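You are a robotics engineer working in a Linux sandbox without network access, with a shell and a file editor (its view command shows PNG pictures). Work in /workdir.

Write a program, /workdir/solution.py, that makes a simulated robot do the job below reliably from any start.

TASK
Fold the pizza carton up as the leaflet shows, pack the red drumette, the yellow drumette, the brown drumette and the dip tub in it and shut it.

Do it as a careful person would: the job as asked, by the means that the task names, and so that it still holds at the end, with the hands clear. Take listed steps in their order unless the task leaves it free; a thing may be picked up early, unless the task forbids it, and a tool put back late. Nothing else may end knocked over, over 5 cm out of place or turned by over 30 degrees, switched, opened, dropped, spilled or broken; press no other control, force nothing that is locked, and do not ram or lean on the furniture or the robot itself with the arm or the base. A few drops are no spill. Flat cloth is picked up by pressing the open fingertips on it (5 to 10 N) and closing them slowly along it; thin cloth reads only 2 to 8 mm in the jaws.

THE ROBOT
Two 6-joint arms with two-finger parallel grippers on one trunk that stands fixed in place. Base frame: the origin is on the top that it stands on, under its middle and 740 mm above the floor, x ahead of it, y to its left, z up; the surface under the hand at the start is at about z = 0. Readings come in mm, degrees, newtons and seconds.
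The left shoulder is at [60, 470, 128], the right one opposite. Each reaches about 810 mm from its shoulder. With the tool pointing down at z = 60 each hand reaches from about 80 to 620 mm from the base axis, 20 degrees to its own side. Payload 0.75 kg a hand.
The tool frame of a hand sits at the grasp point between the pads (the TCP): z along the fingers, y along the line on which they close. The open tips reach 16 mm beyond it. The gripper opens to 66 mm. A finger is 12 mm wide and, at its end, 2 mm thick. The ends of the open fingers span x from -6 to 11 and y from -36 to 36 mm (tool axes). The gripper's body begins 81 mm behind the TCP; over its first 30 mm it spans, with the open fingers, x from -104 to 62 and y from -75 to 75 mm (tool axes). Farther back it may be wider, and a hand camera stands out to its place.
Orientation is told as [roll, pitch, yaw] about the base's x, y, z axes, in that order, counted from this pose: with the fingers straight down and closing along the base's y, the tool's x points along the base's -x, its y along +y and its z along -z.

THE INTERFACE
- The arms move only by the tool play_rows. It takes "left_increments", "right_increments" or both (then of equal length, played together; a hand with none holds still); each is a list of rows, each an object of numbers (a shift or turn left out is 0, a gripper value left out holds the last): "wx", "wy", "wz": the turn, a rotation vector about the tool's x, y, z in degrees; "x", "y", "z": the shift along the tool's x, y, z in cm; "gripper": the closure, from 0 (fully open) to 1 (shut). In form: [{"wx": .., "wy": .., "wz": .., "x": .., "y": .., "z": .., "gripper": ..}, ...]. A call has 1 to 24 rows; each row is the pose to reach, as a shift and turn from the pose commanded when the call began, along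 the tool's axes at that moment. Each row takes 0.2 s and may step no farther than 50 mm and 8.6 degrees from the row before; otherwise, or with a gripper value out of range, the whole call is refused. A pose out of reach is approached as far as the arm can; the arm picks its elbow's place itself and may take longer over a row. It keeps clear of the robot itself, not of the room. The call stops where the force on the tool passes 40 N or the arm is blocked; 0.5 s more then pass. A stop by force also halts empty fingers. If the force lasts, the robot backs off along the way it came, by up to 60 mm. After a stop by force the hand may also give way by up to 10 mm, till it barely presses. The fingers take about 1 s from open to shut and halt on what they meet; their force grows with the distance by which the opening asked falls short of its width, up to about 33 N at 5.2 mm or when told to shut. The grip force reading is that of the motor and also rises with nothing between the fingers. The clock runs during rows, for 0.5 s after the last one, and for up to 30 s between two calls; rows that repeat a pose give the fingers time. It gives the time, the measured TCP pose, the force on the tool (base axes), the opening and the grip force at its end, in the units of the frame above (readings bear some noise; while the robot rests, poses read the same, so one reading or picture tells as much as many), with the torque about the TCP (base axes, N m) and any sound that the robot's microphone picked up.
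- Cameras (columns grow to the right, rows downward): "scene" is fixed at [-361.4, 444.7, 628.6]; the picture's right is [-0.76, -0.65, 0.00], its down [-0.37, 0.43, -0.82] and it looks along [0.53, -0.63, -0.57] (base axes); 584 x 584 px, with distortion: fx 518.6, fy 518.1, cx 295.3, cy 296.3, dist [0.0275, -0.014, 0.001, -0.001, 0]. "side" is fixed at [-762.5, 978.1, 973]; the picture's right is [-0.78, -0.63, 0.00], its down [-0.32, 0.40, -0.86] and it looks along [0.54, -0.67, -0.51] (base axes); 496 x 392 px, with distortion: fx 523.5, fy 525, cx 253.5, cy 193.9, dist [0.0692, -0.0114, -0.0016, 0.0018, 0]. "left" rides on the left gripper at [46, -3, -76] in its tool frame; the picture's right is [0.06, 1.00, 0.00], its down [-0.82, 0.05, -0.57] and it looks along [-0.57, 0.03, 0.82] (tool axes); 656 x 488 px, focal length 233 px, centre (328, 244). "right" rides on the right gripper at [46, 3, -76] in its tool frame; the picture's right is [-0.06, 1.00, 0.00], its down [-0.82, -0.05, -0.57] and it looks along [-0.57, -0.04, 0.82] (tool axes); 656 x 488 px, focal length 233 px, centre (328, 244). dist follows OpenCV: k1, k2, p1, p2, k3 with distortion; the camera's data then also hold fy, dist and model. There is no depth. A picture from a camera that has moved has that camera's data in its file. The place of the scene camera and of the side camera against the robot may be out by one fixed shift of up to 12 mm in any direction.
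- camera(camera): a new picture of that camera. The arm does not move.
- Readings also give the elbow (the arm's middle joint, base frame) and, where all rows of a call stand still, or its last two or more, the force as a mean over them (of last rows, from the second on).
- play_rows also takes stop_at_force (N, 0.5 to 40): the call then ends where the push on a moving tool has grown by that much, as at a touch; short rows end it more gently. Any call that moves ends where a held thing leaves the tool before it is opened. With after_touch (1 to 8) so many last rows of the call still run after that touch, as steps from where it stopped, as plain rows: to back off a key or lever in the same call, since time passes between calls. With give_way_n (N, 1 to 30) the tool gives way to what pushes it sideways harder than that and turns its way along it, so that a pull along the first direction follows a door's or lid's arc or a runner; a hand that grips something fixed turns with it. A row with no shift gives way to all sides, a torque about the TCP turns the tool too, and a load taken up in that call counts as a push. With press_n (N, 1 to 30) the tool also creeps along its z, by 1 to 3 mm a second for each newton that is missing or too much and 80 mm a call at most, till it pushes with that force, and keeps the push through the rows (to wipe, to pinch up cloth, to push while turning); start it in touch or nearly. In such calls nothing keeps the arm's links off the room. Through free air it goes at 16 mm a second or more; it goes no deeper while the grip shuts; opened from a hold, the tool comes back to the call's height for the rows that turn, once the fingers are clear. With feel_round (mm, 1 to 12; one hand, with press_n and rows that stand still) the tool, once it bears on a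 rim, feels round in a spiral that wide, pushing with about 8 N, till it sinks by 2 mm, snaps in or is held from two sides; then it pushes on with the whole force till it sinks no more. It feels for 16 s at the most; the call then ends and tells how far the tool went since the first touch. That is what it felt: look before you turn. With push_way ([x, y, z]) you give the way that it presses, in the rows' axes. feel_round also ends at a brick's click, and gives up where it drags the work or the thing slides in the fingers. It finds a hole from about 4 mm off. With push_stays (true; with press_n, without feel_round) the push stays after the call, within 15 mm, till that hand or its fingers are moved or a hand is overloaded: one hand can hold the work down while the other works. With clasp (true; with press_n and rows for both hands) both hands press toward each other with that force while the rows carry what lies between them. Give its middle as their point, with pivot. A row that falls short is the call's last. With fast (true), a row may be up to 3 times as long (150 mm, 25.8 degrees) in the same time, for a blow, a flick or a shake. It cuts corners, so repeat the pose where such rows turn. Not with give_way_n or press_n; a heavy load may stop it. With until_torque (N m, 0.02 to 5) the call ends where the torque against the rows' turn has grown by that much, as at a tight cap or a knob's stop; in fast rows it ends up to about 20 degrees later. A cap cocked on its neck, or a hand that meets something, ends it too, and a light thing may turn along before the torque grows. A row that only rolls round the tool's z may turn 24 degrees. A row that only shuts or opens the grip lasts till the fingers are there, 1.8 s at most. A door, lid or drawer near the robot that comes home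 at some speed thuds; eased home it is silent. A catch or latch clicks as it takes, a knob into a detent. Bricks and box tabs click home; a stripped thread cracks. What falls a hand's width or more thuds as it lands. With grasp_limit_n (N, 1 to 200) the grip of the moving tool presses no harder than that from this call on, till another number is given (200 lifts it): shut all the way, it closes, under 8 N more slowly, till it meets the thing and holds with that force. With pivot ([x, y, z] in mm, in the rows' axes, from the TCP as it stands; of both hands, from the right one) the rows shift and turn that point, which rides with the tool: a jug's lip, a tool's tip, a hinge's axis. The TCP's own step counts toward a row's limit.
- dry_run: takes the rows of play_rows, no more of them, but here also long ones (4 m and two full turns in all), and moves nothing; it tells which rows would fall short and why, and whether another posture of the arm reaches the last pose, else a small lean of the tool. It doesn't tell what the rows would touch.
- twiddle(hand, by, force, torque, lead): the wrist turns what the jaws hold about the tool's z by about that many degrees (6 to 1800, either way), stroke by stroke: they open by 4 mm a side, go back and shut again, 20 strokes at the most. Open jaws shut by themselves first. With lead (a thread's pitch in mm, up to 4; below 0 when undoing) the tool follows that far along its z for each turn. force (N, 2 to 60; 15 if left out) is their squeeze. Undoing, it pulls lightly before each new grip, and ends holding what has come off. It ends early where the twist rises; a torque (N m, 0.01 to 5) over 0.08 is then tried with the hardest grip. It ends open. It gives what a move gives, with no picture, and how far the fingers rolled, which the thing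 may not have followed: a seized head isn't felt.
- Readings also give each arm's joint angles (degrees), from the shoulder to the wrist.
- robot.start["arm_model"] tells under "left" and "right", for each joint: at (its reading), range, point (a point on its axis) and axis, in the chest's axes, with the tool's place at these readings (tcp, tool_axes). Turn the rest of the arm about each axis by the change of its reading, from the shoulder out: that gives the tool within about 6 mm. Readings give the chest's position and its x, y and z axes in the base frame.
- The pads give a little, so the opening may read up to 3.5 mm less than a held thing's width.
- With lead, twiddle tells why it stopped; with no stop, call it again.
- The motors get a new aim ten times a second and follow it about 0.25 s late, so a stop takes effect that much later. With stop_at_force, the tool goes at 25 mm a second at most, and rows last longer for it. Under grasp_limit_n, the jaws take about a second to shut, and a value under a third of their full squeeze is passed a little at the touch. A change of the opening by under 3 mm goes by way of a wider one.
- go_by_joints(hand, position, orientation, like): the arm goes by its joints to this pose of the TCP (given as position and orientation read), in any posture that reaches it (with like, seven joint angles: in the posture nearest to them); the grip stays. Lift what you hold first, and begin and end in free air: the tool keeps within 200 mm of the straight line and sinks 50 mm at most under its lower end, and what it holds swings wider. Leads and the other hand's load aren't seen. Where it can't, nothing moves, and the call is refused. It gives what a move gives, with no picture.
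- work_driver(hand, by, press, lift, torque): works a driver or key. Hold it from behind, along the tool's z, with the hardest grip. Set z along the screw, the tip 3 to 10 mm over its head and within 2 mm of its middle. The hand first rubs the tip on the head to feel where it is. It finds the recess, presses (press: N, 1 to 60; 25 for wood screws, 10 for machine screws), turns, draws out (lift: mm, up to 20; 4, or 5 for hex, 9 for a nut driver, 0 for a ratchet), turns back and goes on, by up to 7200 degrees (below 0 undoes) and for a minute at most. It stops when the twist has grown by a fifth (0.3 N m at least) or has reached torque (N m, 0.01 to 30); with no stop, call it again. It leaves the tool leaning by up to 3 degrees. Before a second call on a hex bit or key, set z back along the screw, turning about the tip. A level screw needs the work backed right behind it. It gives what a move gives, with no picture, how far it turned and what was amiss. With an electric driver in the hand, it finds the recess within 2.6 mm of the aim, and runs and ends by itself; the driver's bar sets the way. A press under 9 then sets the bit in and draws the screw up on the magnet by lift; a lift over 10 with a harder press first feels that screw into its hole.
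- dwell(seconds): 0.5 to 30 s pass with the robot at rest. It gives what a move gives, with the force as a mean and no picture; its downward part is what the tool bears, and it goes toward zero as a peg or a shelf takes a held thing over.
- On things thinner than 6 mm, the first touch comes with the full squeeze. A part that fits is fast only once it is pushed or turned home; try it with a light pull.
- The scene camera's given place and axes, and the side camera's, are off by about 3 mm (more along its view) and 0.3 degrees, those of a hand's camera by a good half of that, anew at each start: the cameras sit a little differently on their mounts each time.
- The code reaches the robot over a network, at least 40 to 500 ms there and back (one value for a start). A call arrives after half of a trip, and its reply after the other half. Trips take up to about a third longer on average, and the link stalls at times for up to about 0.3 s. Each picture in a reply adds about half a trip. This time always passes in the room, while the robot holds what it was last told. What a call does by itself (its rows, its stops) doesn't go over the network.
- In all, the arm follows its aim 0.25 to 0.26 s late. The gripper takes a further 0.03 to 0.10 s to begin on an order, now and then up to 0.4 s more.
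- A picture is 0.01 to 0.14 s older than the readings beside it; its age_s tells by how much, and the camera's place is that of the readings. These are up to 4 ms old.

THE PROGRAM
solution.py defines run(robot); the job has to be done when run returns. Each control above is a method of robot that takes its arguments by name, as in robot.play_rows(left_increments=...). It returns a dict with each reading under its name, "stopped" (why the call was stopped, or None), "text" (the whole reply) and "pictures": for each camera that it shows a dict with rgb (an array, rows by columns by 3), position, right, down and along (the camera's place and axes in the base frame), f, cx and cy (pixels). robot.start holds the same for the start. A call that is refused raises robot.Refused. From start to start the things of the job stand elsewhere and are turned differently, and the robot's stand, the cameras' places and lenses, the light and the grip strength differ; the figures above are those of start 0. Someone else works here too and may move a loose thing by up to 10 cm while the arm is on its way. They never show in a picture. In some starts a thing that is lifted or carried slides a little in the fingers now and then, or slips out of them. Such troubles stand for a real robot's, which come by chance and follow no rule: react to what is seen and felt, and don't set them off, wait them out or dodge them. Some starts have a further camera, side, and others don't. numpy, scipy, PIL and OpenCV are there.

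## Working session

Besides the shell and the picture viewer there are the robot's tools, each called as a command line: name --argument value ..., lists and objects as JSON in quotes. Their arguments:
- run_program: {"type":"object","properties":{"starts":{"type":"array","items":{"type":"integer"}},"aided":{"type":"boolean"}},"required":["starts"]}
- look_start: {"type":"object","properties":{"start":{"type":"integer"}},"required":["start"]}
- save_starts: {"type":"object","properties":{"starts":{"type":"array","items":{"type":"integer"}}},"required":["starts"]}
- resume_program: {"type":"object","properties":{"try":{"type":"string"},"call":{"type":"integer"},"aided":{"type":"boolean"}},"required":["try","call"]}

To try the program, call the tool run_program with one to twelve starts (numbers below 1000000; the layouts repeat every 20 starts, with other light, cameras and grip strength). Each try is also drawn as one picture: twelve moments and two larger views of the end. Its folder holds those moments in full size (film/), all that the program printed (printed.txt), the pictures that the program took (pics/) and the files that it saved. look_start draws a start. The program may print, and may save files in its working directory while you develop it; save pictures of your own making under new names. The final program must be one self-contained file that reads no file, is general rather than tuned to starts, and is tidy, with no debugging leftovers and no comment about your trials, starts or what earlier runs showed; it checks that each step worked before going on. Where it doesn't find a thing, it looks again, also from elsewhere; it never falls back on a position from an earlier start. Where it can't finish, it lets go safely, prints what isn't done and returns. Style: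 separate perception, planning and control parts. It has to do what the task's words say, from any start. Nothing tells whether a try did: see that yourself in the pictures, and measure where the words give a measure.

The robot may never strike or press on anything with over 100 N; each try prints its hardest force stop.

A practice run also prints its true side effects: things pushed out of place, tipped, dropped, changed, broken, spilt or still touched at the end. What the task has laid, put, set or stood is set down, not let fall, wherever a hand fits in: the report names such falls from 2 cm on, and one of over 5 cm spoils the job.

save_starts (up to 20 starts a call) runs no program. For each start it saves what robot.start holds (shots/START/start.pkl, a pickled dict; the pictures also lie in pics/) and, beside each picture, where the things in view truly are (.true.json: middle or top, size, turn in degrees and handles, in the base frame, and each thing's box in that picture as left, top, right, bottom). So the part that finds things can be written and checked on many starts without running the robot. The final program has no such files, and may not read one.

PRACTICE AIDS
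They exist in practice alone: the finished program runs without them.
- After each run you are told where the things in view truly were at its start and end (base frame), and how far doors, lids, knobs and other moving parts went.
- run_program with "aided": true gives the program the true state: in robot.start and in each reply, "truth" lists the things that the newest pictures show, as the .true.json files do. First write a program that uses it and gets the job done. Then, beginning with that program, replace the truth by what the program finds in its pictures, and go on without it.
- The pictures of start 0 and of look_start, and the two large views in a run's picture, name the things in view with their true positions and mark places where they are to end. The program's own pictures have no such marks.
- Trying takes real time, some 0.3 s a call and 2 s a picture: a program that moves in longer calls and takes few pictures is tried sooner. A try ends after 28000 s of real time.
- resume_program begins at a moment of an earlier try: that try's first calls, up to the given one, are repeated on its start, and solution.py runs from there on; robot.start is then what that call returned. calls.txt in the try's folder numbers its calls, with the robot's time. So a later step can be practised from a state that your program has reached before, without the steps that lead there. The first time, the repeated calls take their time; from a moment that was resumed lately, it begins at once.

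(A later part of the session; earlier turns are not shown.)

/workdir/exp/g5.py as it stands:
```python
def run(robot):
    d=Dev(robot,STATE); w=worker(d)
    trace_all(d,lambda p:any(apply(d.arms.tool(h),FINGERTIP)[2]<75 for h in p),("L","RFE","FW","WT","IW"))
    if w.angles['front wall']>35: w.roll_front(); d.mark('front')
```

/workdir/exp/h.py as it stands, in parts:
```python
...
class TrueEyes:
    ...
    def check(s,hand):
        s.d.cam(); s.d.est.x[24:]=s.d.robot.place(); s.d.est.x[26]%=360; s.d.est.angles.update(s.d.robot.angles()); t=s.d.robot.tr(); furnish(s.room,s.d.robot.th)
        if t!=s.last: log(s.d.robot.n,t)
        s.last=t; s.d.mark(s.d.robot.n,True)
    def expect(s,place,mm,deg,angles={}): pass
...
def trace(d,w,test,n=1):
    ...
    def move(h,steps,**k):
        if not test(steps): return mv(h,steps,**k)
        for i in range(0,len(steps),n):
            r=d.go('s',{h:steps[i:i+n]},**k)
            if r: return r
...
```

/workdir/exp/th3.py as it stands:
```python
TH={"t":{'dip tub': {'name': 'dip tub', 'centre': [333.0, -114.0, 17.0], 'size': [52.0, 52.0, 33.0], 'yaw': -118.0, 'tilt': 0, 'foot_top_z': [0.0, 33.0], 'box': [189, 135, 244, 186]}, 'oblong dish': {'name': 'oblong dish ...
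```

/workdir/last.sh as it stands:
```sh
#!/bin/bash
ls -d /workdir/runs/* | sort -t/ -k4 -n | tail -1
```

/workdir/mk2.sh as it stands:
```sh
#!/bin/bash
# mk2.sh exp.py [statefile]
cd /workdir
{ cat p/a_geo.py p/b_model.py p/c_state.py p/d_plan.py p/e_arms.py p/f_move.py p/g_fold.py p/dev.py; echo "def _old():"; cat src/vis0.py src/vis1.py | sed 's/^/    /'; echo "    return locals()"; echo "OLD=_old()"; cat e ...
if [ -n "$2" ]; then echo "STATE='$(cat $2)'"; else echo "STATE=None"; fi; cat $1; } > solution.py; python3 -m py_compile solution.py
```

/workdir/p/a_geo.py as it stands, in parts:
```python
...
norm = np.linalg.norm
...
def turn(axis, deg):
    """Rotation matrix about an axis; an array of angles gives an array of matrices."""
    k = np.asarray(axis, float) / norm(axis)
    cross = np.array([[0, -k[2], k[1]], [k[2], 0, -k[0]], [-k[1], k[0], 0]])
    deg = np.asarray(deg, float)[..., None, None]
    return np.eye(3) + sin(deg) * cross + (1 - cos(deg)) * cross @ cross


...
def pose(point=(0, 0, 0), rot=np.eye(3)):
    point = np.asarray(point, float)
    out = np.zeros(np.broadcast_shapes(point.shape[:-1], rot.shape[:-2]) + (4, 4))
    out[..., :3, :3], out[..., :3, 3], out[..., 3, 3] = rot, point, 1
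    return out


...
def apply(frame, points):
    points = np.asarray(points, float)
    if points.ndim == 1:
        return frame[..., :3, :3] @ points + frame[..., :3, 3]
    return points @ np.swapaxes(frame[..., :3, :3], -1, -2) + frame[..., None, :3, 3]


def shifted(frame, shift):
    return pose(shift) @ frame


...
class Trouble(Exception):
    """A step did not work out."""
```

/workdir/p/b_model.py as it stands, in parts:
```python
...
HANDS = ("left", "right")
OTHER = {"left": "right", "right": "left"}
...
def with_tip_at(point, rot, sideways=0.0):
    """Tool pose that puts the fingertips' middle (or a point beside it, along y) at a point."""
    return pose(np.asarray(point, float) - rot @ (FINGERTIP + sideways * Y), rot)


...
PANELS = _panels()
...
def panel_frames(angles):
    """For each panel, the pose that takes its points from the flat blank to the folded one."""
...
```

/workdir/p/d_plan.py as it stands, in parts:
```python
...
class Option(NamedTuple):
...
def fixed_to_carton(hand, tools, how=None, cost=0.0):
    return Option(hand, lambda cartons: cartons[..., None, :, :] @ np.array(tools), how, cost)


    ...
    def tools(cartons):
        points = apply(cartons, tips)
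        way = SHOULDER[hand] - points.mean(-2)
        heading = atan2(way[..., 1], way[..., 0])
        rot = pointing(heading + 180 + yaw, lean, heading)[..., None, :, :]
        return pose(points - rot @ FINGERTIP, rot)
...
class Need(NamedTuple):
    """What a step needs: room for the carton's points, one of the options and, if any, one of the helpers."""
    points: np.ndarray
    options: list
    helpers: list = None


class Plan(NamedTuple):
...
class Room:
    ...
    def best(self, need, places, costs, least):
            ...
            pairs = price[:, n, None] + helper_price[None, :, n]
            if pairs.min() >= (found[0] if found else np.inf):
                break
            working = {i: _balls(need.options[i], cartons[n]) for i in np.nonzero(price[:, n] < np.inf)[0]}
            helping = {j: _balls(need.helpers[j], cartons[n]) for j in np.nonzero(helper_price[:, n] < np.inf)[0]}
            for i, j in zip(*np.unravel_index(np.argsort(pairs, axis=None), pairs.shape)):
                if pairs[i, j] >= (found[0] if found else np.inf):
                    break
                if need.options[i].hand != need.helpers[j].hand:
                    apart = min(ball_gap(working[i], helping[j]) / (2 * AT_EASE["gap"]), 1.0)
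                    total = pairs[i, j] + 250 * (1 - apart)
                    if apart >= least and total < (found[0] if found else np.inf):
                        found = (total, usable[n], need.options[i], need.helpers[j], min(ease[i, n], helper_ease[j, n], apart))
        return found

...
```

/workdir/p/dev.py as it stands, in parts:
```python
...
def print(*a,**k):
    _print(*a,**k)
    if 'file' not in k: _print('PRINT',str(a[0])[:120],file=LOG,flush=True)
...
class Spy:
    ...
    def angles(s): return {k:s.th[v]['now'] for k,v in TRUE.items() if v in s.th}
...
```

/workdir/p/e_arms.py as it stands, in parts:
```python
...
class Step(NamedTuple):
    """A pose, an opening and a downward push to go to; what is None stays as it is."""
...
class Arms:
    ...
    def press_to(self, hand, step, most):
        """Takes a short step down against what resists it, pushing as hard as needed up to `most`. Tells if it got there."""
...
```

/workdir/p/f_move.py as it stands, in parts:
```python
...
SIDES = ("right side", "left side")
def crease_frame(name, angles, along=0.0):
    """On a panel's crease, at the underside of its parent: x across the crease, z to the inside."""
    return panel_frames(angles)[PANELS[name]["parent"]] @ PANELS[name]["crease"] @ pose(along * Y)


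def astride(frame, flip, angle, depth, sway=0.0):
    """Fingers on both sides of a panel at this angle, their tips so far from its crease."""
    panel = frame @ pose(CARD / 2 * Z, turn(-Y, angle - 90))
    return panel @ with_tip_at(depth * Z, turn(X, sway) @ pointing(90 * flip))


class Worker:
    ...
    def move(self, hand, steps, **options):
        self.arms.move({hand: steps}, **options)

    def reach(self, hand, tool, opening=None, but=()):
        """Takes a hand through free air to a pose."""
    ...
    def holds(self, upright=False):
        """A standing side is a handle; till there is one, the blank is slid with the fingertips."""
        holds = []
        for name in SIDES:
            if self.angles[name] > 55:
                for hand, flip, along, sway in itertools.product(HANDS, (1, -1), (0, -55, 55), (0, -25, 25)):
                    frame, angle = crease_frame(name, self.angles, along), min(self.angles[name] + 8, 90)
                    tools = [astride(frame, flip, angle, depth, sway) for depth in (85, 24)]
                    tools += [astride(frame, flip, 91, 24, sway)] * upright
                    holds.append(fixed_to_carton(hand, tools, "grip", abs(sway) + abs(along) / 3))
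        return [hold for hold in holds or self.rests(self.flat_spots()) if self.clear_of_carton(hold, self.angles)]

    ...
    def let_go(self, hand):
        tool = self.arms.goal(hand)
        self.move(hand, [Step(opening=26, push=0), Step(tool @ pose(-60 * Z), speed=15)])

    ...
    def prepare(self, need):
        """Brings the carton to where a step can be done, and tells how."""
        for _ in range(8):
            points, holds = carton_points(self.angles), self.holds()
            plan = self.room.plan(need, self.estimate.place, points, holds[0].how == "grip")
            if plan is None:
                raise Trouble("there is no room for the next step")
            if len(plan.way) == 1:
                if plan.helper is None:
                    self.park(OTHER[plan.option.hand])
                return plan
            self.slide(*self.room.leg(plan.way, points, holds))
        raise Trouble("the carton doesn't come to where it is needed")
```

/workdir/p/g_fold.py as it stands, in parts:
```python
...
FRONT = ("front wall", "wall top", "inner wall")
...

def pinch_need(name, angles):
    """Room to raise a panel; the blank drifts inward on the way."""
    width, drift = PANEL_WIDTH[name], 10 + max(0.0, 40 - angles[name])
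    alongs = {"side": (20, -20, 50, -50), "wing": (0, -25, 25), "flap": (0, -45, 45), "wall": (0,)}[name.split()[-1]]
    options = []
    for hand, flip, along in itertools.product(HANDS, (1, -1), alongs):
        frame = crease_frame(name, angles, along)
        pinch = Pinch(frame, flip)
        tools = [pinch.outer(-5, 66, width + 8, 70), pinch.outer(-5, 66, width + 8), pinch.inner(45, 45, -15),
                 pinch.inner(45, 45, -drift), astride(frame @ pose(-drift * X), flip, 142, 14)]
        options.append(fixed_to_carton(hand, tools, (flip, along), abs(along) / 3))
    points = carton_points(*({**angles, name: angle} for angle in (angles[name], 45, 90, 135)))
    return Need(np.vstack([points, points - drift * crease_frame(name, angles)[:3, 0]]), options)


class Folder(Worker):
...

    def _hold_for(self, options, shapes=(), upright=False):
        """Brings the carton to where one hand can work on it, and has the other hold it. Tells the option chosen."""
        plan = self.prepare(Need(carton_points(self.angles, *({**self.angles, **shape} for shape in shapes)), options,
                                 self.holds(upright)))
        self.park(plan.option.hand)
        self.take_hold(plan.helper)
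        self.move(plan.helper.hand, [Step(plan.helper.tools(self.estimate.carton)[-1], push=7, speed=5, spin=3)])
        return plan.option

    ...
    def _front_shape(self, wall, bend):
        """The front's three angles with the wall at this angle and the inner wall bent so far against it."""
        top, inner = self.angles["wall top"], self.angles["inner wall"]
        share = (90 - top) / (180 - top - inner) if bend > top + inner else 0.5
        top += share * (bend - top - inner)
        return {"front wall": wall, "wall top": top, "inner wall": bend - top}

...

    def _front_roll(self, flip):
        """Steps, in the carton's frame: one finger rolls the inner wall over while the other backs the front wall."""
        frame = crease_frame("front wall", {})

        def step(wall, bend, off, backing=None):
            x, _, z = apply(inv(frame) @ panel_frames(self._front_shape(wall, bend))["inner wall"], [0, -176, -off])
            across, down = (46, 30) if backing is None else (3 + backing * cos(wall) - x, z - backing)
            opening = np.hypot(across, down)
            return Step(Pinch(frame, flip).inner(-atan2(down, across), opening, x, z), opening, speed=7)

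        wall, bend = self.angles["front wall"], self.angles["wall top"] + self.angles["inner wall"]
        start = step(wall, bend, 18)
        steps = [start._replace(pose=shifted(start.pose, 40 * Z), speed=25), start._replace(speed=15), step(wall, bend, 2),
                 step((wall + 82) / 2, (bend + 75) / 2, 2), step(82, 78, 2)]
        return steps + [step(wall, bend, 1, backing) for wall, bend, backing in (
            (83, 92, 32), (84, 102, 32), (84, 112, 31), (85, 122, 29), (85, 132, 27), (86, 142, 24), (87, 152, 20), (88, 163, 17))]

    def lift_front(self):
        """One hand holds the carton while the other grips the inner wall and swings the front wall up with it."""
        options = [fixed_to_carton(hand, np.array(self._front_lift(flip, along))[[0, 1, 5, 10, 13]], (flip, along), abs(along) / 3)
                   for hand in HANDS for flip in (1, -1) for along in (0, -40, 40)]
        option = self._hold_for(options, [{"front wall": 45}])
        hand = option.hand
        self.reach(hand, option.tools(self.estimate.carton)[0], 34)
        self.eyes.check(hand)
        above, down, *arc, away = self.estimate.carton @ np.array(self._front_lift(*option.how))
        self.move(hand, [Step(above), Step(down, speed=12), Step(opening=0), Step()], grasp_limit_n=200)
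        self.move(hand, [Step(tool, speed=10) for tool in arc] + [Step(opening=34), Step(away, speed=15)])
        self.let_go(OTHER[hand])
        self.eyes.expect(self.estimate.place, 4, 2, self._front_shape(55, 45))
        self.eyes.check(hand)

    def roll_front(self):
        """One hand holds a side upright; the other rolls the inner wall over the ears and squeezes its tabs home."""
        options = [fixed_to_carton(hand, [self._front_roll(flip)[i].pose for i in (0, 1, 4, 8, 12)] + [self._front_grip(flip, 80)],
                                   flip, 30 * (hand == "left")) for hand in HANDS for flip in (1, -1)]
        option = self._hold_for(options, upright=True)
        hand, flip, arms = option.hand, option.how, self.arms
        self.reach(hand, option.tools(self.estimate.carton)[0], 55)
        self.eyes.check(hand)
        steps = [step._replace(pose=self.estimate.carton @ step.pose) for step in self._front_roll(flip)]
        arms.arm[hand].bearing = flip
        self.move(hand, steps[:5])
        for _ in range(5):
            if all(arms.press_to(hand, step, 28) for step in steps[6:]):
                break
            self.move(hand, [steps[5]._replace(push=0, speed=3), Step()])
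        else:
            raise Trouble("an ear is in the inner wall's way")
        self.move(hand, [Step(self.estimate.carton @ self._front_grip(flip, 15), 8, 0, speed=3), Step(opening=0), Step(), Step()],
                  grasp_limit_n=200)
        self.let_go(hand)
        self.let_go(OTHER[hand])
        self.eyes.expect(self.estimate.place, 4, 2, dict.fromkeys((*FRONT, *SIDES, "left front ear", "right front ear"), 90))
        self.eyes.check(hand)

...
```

```bash
cd /workdir
python3 - <<'E'
s=open('p/g_fold.py').read()
i=s.index("    def _front_roll("); j=s.index("    def lift_front")
s=s[:i]+'''    def _front_roll(self, flip, sign):
        """Steps, in the carton's frame, with which one finger rolls the inner wall over. The other first pushes
        the nearer side upright, so that its ear sinks under the wall top, and then goes round to back the front wall."""
        def step(wall, bend, off, lean, other=None):
            tip = apply(panel_frames(self._front_shape(wall, bend))["inner wall"], [56 * sign, -173, -off])
            other = tip + [54 * sign, 0, -33] if other is None else np.array(other) * [sign, 1, 1]
            return Step(between_tips(tip, other, flip, turn(X, lean) @ -Z), norm(tip - other), speed=7)

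        wall, bend = self.angles["front wall"], self.angles["wall top"] + self.angles["inner wall"]
        start = step(wall, bend, 20, 12)
        return [start._replace(pose=shifted(start.pose, 50 * Z), speed=25), start._replace(speed=15), step(wall, bend, 5, 12),
                step(70, bend + 8, 4, 8), step(76, bend + 12, 4, 5, (92, -72, 37)), step(84, 76, 2, 0, (92, -66, 34)),
                step(86, 95, 1, 0, (92, -66, 30)), step(87, 108, 1, 0, (92, -68, 28)), step(87, 120, 1, 0, (93, -70, 27)),
                step(87, 121, 1, 0, (101, -82, 28)), step(87, 122, 1, 0, (93, -98, 28)), step(87, 123, 1, 0, (74, -97, 28)),
                step(88, 130, 1, 0, (58, -90, 27)), step(88, 142, 1, 0, (56, -89, 24)), step(89, 153, 1, 0, (56, -89, 21)),
                step(89, 164, 1, 0, (56, -89, 19))]

'''+s[j:]
i=s.index("    def roll_front(")
s=s[:i]+'''    def roll_front(self):
        """One hand holds a side upright; the other rolls the inner wall over the ears and squeezes its tabs home."""
        def grip(flip, sign, depth):
            return astride(crease_frame("front wall", {}, 56 * sign) @ pose(-3.3 * X), flip, 90, depth)

        options = [fixed_to_carton(hand, [self._front_roll(flip, sign)[i].pose for i in (0, 1, 4, 8, 10, 15)] + [grip(flip, sign, 80)],
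                                   (flip, sign)) for hand in HANDS for flip in (1, -1) for sign in (1, -1)]
        option = self._hold_for(options, upright=True, fits=lambda option, hold: hold.how == SIDES[option.how[1] > 0])
        hand, arms = option.hand, self.arms
        self.reach(hand, option.tools(self.estimate.carton)[0], 63)
        self.eyes.check(hand)
        steps = [step._replace(pose=self.estimate.carton @ step.pose) for step in self._front_roll(*option.how)]
        arms.arm[hand].bearing = option.how[0]
        self.move(hand, steps[:6])
        if not all(arms.press_to(hand, step, 26) for step in steps[6:]):
            raise Trouble("the inner wall doesn't go down")
        self.move(hand, [Step(self.estimate.carton @ grip(*option.how, 15), 8, 0, speed=3), Step(opening=0), Step(), Step()],
                  grasp_limit_n=200)
        self.let_go(hand)
        self.let_go(OTHER[hand])
        self.eyes.expect(self.estimate.place, 4, 2, dict.fromkeys((*FRONT, *SIDES, "left front ear", "right front ear"), 90))
        self.eyes.check(hand)
'''
s=s.replace("def _hold_for(self, options, shapes=(), upright=False):","def _hold_for(self, options, shapes=(), upright=False, fits=None):").replace("self.holds(upright)))","self.holds(upright), fits))")
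s=s.replace("def pinch_need(",'''def between_tips(tip, other, flip, way):
    """Tool pose with the two fingertips at these points, pointing as nearly as it can this way."""
    y = flip * (tip - other) / norm(tip - other)
    x = np.cross(y, way) / norm(np.cross(y, way))
    return with_tip_at((tip + other) / 2, np.c_[x, y, np.cross(x, y)])


def pinch_need(''')
open('p/g_fold.py','w').write(s)
s=open('p/d_plan.py').read()
s=s.replace("    helpers: list = None\n","    helpers: list = None\n    fits: Callable = None  # whether an option goes with a helper\n")
s=s.replace("                if need.options[i].hand != need.helpers[j].hand:","                option, helper = need.options[i], need.helpers[j]\n                if option.hand != helper.hand and (need.fits is None or need.fits(option, helper)):")
s=s.replace("usable[n], need.options[i], need.helpers[j], min(","usable[n], option, helper, min(")
open('p/d_plan.py','w').write(s)
s=open('p/f_move.py').read()
s=s.replace('fixed_to_carton(hand, tools, "grip",','fixed_to_carton(hand, tools, name,').replace('holds[0].how == "grip"','holds[0].how != "rest"')
open('p/f_move.py','w').write(s)
E
python3 - <<'E'
exec(open('/workdir/p/a_geo.py').read()+open('/workdir/p/b_model.py').read())
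print(PANELS['front wall']['crease'])
E
sed -i 's/("L","RFE"/("LS","LFE","RS","C","RFE"/' exp/g5.py
./mk2.sh exp/g5.py runs/051_start3/state_lift.txt
```

```text
[[ 1.11022302e-16  1.00000000e+00  0.00000000e+00  0.00000000e+00]
 [-1.00000000e+00  1.11022302e-16  0.00000000e+00 -8.65000000e+01]
 [ 0.00000000e+00  0.00000000e+00  1.00000000e+00 -0.00000000e+00]
 [ 0.00000000e+00  0.00000000e+00  0.00000000e+00  1.00000000e+00]]
```

resume_program --try "051_start3" --call 247 --aided true

```text
start 3: the program crashed; ended at 499 s after 15 calls; force stops 0; side effects: wing box right side is still touched; wing box left side is still touched; wing box left front ear is still touched; picture: runs/056_start3/film.png
truly, at the start (base frame, mm): pizza carton middle [135.0, -239.0, 2.0], turned 179.0 degrees; red drumette middle [171.0, 93.0, 18.0], turned 101.0 degrees; pizza carton inside top [135.0, -241.0, 3.0], turned 179.0 degrees; yellow drumette middle [231.0, 108.0, 19.0], turned -77.0 degrees; brown drumette middle [290.0, 124.0, 18.0], turned 109.0 degrees; dip tub middle [333.0, -114.0, 17.0], turned -118.0 degrees; oblong dish middle [231.0, 108.0, 6.0], turned 105.0 degrees; pizza carton left front ear middle [252.0, -128.0, 2.0], turned to -0.0 degrees (shut 90.0, open 0.0); pizza carton inner wall middle [137.0, -74.0, 2.0], turned to 0.0 degrees (shut 90.0, open 0.0); pizza carton wall top middle [136.0, -101.0, 2.0], turned to -0.0 degrees (shut 90.0, open 0.0); pizza carton front wall middle [136.0, -129.0, 2.0], turned to -0.0 degrees (shut 90.0, open 0.0); pizza carton left side middle [251.0, -240.0, 2.0], turned to 0.0 degrees (shut 90.0, open 0.0); leaflet middle [551.0, -169.0, 133.0], turned -110.0 degrees; pizza carton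 left back ear middle [249.0, -351.0, 2.0], turned to 0.0 degrees (shut 90.0, open 0.0); pizza carton right front ear middle [21.0, -126.0, 2.0], turned to -0.0 degrees (shut 90.0, open 0.0); pizza carton back wall middle [134.0, -350.0, 2.0], turned to -0.0 degrees (shut 90.0, open 0.0)
truly, at the end (base frame, mm): pizza carton middle [230.0, -150.0, 2.0], turned 142.0 degrees; red drumette middle [171.0, 93.0, 18.0], turned 101.0 degrees; pizza carton inside top [229.0, -151.0, 3.0], turned 142.0 degrees; yellow drumette middle [231.0, 108.0, 19.0], turned -77.0 degrees; brown drumette middle [290.0, 124.0, 18.0], turned 109.0 degrees; dip tub middle [400.0, -133.0, 17.0], turned -113.0 degrees; pizza carton right side middle [158.0, -93.0, 26.0], turned to 90.5 degrees (shut 90.0, open 0.0); pizza carton left front ear middle [327.0, -143.0, 28.0], turned to 128.3 degrees (shut 90.0, open 0.0); pizza carton left side middle [304.0, -209.0, 25.0], turned to 82.1 degrees (shut 90.0, open 0.0); pizza carton right front ear middle [234.0, -45.0, 25.0], turned to 87.4 degrees (shut 90.0, open 0.0); pizza carton inner wall middle [300.0, -60.0, 64.0], turned to 47.7 degrees (shut 90.0, open 0.0); pizza carton wall top middle [305.0, -55.0, 39.0], turned to 18.1 degrees (shut 90.0, open 0.0); pizza carton front wall middle [294.0, -69.0, 19.0], turned to 46.3 degrees (shut 90.0, open 0.0); pizza carton right back ear middle [90.0, -179.0, 25.0], turned to -0.3 degrees (shut 90.0, open 0.0); pizza carton back wall middle [161.0, -237.0, 2.0], turned to 0.0 degrees (shut 90.0, open 0.0); pizza carton left back ear middle [236.0, -295.0, 25.0], turned to -0.3 degrees (shut 90.0, open 0.0)
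truly, parts that move: pizza carton left front ear turns from 90 (shut) to 0 (open) degrees: -0 at the start, -0 to 129.1 on the way, 128.3 at the end; pizza carton inner wall turns from 90 (shut) to 0 (open) degrees: 0 at the start, 0 to 47.7 on the way, 47.7 at the end; pizza carton wall top turns from 90 (shut) to 0 (open) degrees: -0 at the start, -0 to 18.1 on the way, 18.1 at the end; pizza carton front wall turns from 90 (shut) to 0 (open) degrees: -0 at the start, -0 to 46.5 on the way, 46.3 at the end; pizza carton left side turns from 90 (shut) to 0 (open) degrees: 0 at the start, 0 to 82.9 on the way, 82.1 at the end; pizza carton left back ear turns from 90 (shut) to 0 (open) degrees: 0 at the start, -0.3 to 0 on the way, -0.3 at the end; pizza carton right front ear turns from 90 (shut) to 0 (open) degrees: -0 at the start, -0 to 87.4 on the way, 87.4 at the end; pizza carton back wall turns from 90 (shut) to 0 (open) degrees: -0 at the start, -0 to 0.1 on the way, 0 at the end
Traceback (most recent call last):
  File "solution.py", line 1456, in run
    if w.angles['front wall']>35: w.roll_front(); d.mark('front')
                                  ~~~~~~~~~~~~^^
  File "solution.py", line 1158, in roll_front
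    raise Trouble("the inner wall doesn't go down")
<run_path>.Trouble: the inner wall doesn't go down
```

```bash
cd /workdir && cat $(./last.sh)/log.txt
```

```text
248 C[231 -150 2] y141 LS65 RS70 LFE68 RFE75 FW46 WT13 IW37
plan stay right (1, -1) [97 0 25] 0.99
253 L[95 -2 23] e[-1 -2 -2] F[1 -0 3] o1.9 g30 p0 | C[232_-150 LS65 RS76 LFE68 RFE75 FW46 WT13 IW37
254 L[92 -1 24] e[1 -1 -1] F[5 -4 6] o1.9 g28 p7 | C[230_-150 LS65 RS90 LFE68 RFE86 FW44 WT13 IW37
257 C[230 -150 2] y142 LS65 RS90 LFE68 RFE87 FW44 WT13 IW37
258 R[-74 -69 66] e[-1 -5 14] F[-1 -3 5] o50.6 g0 p0 | C[230_-150 LS80 RS90 LFE126 RFE87 FW46 WT18 IW48
259 R[-74 -66 61] e[0 -5 17] F[-1 3 12] o45.1 g0 p0 | C[230_-150 LS83 RS90 LFE129 RFE87 FW46 WT18 IW48
260 R[-74 -66 60] e[-0 -5 17] F[-2 0 17] o45.0 g0 p9 | C[230_-150 LS82 RS90 LFE128 RFE87 FW46 WT18 IW48
261 R[-75 -66 60] e[-1 -5 17] F[-2 -3 22] o44.2 g0 p17 | C[230_-150 LS82 RS90 LFE128 RFE87 FW46 WT18 IW48
262 R[-75 -66 60] e[-1 -5 17] F[-2 -2 25] o44.1 g0 p22 | C[230_-150 LS82 RS90 LFE128 RFE87 FW46 WT18 IW48
```

```bash
cd /workdir && sed -i 's/^    if w.angles/    trace(d,w,lambda s:len(s)==6)\n    if w.angles/' exp/g5.py && sed -i "s/r=d.go('s',{h:steps/r=d.go('',{h:steps/" exp/h.py && sed -i 's/\[2\]<75/[2]<85/' exp/g5.py && ./mk2.sh exp/g5.py runs/051_start3/state_lift.txt
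```

```text
(no output)
```

resume_program --try "051_start3" --call 247 --aided true

```text
start 3: the program crashed; ended at 503 s after 20 calls; force stops 0; side effects: wing box right side is still touched; wing box left front ear is still touched; wing box left side is still touched; picture: runs/057_start3/film.png
truly, at the start (base frame, mm): pizza carton middle [135.0, -239.0, 2.0], turned 179.0 degrees; red drumette middle [171.0, 93.0, 18.0], turned 101.0 degrees; pizza carton inside top [135.0, -241.0, 3.0], turned 179.0 degrees; yellow drumette middle [231.0, 108.0, 19.0], turned -77.0 degrees; brown drumette middle [290.0, 124.0, 18.0], turned 109.0 degrees; dip tub middle [333.0, -114.0, 17.0], turned -118.0 degrees; oblong dish middle [231.0, 108.0, 6.0], turned 105.0 degrees; pizza carton left front ear middle [252.0, -128.0, 2.0], turned to -0.0 degrees (shut 90.0, open 0.0); pizza carton inner wall middle [137.0, -74.0, 2.0], turned to 0.0 degrees (shut 90.0, open 0.0); pizza carton wall top middle [136.0, -101.0, 2.0], turned to -0.0 degrees (shut 90.0, open 0.0); pizza carton front wall middle [136.0, -129.0, 2.0], turned to -0.0 degrees (shut 90.0, open 0.0); pizza carton left side middle [251.0, -240.0, 2.0], turned to 0.0 degrees (shut 90.0, open 0.0); leaflet middle [551.0, -169.0, 133.0], turned -110.0 degrees; pizza carton left back ear middle [249.0, -351.0, 2.0], turned to 0.0 degrees (shut 90.0, open 0.0); pizza carton right front ear middle [21.0, -126.0, 2.0], turned to -0.0 degrees (shut 90.0, open 0.0); pizza carton back wall middle [134.0, -350.0, 2.0], turned to -0.0 degrees (shut 90.0, open 0.0)
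truly, at the end (base frame, mm): pizza carton middle [229.0, -150.0, 2.0], turned 142.0 degrees; red drumette middle [171.0, 93.0, 18.0], turned 101.0 degrees; pizza carton inside top [228.0, -151.0, 3.0], turned 142.0 degrees; yellow drumette middle [231.0, 108.0, 19.0], turned -77.0 degrees; brown drumette middle [290.0, 124.0, 18.0], turned 109.0 degrees; dip tub middle [400.0, -133.0, 17.0], turned -114.0 degrees; pizza carton right side middle [158.0, -93.0, 26.0], turned to 90.6 degrees (shut 90.0, open 0.0); pizza carton left front ear middle [327.0, -148.0, 28.0], turned to 135.8 degrees (shut 90.0, open 0.0); pizza carton left side middle [304.0, -209.0, 25.0], turned to 81.4 degrees (shut 90.0, open 0.0); pizza carton right front ear middle [233.0, -45.0, 25.0], turned to 87.5 degrees (shut 90.0, open 0.0); pizza carton inner wall middle [300.0, -61.0, 64.0], turned to 47.7 degrees (shut 90.0, open 0.0); pizza carton wall top middle [304.0, -55.0, 39.0], turned to 18.1 degrees (shut 90.0, open 0.0); pizza carton front wall middle [293.0, -69.0, 19.0], turned to 46.3 degrees (shut 90.0, open 0.0); pizza carton right back ear middle [89.0, -180.0, 25.0], turned to -0.3 degrees (shut 90.0, open 0.0); pizza carton back wall middle [160.0, -237.0, 2.0], turned to 0.0 degrees (shut 90.0, open 0.0); pizza carton left back ear middle [236.0, -296.0, 25.0], turned to -0.3 degrees (shut 90.0, open 0.0)
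truly, parts that move: pizza carton left front ear turns from 90 (shut) to 0 (open) degrees: -0 at the start, -0 to 136.5 on the way, 135.8 at the end; pizza carton inner wall turns from 90 (shut) to 0 (open) degrees: 0 at the start, 0 to 54.8 on the way, 47.7 at the end; pizza carton wall top turns from 90 (shut) to 0 (open) degrees: -0 at the start, -0 to 20.1 on the way, 18.1 at the end; pizza carton front wall turns from 90 (shut) to 0 (open) degrees: -0 at the start, -0 to 58.4 on the way, 46.3 at the end; pizza carton left side turns from 90 (shut) to 0 (open) degrees: 0 at the start, 0 to 82.3 on the way, 81.4 at the end; pizza carton left back ear turns from 90 (shut) to 0 (open) degrees: 0 at the start, -0.3 to 0 on the way, -0.3 at the end; pizza carton right front ear turns from 90 (shut) to 0 (open) degrees: -0 at the start, -0 to 88.1 on the way, 87.5 at the end; pizza carton back wall turns from 90 (shut) to 0 (open) degrees: -0 at the start, -0 to 0.1 on the way, 0 at the end
Traceback (most recent call last):
  File "solution.py", line 1457, in run
    if w.angles['front wall']>35: w.roll_front(); d.mark('front')
                                  ~~~~~~~~~~~~^^
  File "solution.py", line 1158, in roll_front
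    raise Trouble("the inner wall doesn't go down")
<run_path>.Trouble: the inner wall doesn't go down
```

```bash
cd /workdir && tail -n +5 $(./last.sh)/log.txt; ls $(./last.sh)/pics | head -40
```

```text
254 L[92 -1 24] e[1 -1 -1] F[5 -4 6] o1.6 g29 p7 | C[229_-150 LS65 RS90 LFE68 RFE87 FW44 WT13 IW37
257 C[229 -150 2] y142 LS65 RS90 LFE68 RFE87 FW44 WT13 IW37
259 R[-83 -143 59] e[0 0 1] F[-1 -1 2] o62.6 g0 p0 | C[229_-150 LS65 RS90 LFE68 RFE87 FW44 WT13 IW37
260 R[-83 -128 55] e[-0 1 -2] F[-2 -10 0] o62.6 g0 p0 | C[229_-150 LS65 RS90 LFE68 RFE87 FW44 WT14 IW39
261 R[-83 -89 64] e[-0 -1 -1] F[-2 -8 0] o62.6 g0 p0 | C[229_-150 LS64 RS90 LFE73 RFE88 FW58 WT20 IW55
262 R[-75 -80 69] e[-2 -5 11] F[-2 -6 6] o55.4 g0 p0 | C[229_-150 LS77 RS91 LFE105 RFE88 FW46 WT18 IW48
263 R[-73 -70 65] e[1 -6 14] F[-2 -5 7] o50.2 g0 p0 | C[229_-150 LS82 RS91 LFE129 RFE88 FW46 WT18 IW48
264 R[-74 -66 60] e[-0 -6 17] F[-1 0 11] o45.2 g0 p0 | C[229_-150 LS82 RS91 LFE136 RFE88 FW46 WT18 IW48
265 R[-74 -66 60] e[-0 -6 17] F[-0 -1 15] o44.7 g0 p9 | C[229_-150 LS82 RS91 LFE136 RFE88 FW46 WT18 IW48
266 R[-75 -66 60] e[-1 -5 17] F[-2 -4 24] o44.2 g0 p18 | C[229_-150 LS81 RS91 LFE136 RFE88 FW46 WT18 IW48
267 R[-75 -66 60] e[-1 -5 17] F[-2 -2 25] o43.7 g0 p22 | C[229_-150 LS81 RS91 LFE136 RFE88 FW46 WT18 IW48
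294_scene.json
294_scene.png
295_scene.json
295_scene.png
299_scene.json
299_scene.png
304_scene.json
304_scene.png
```

```bash
cd /workdir && ls && wc -l p/*.py exp/h.py exp/g5.py
```

```text
__pycache__
dv.py
exp
last.sh
mk.sh
mk2.sh
mont.py
p
pics
runs
shots
solution.py
src
start0
tmp
   88 p/a_geo.py
  173 p/b_model.py
   75 p/c_state.py
  251 p/d_plan.py
   41 p/dev.py
  182 p/e_arms.py
  157 p/f_move.py
  238 p/g_fold.py
   93 exp/h.py
    5 exp/g5.py
 1303 total
```

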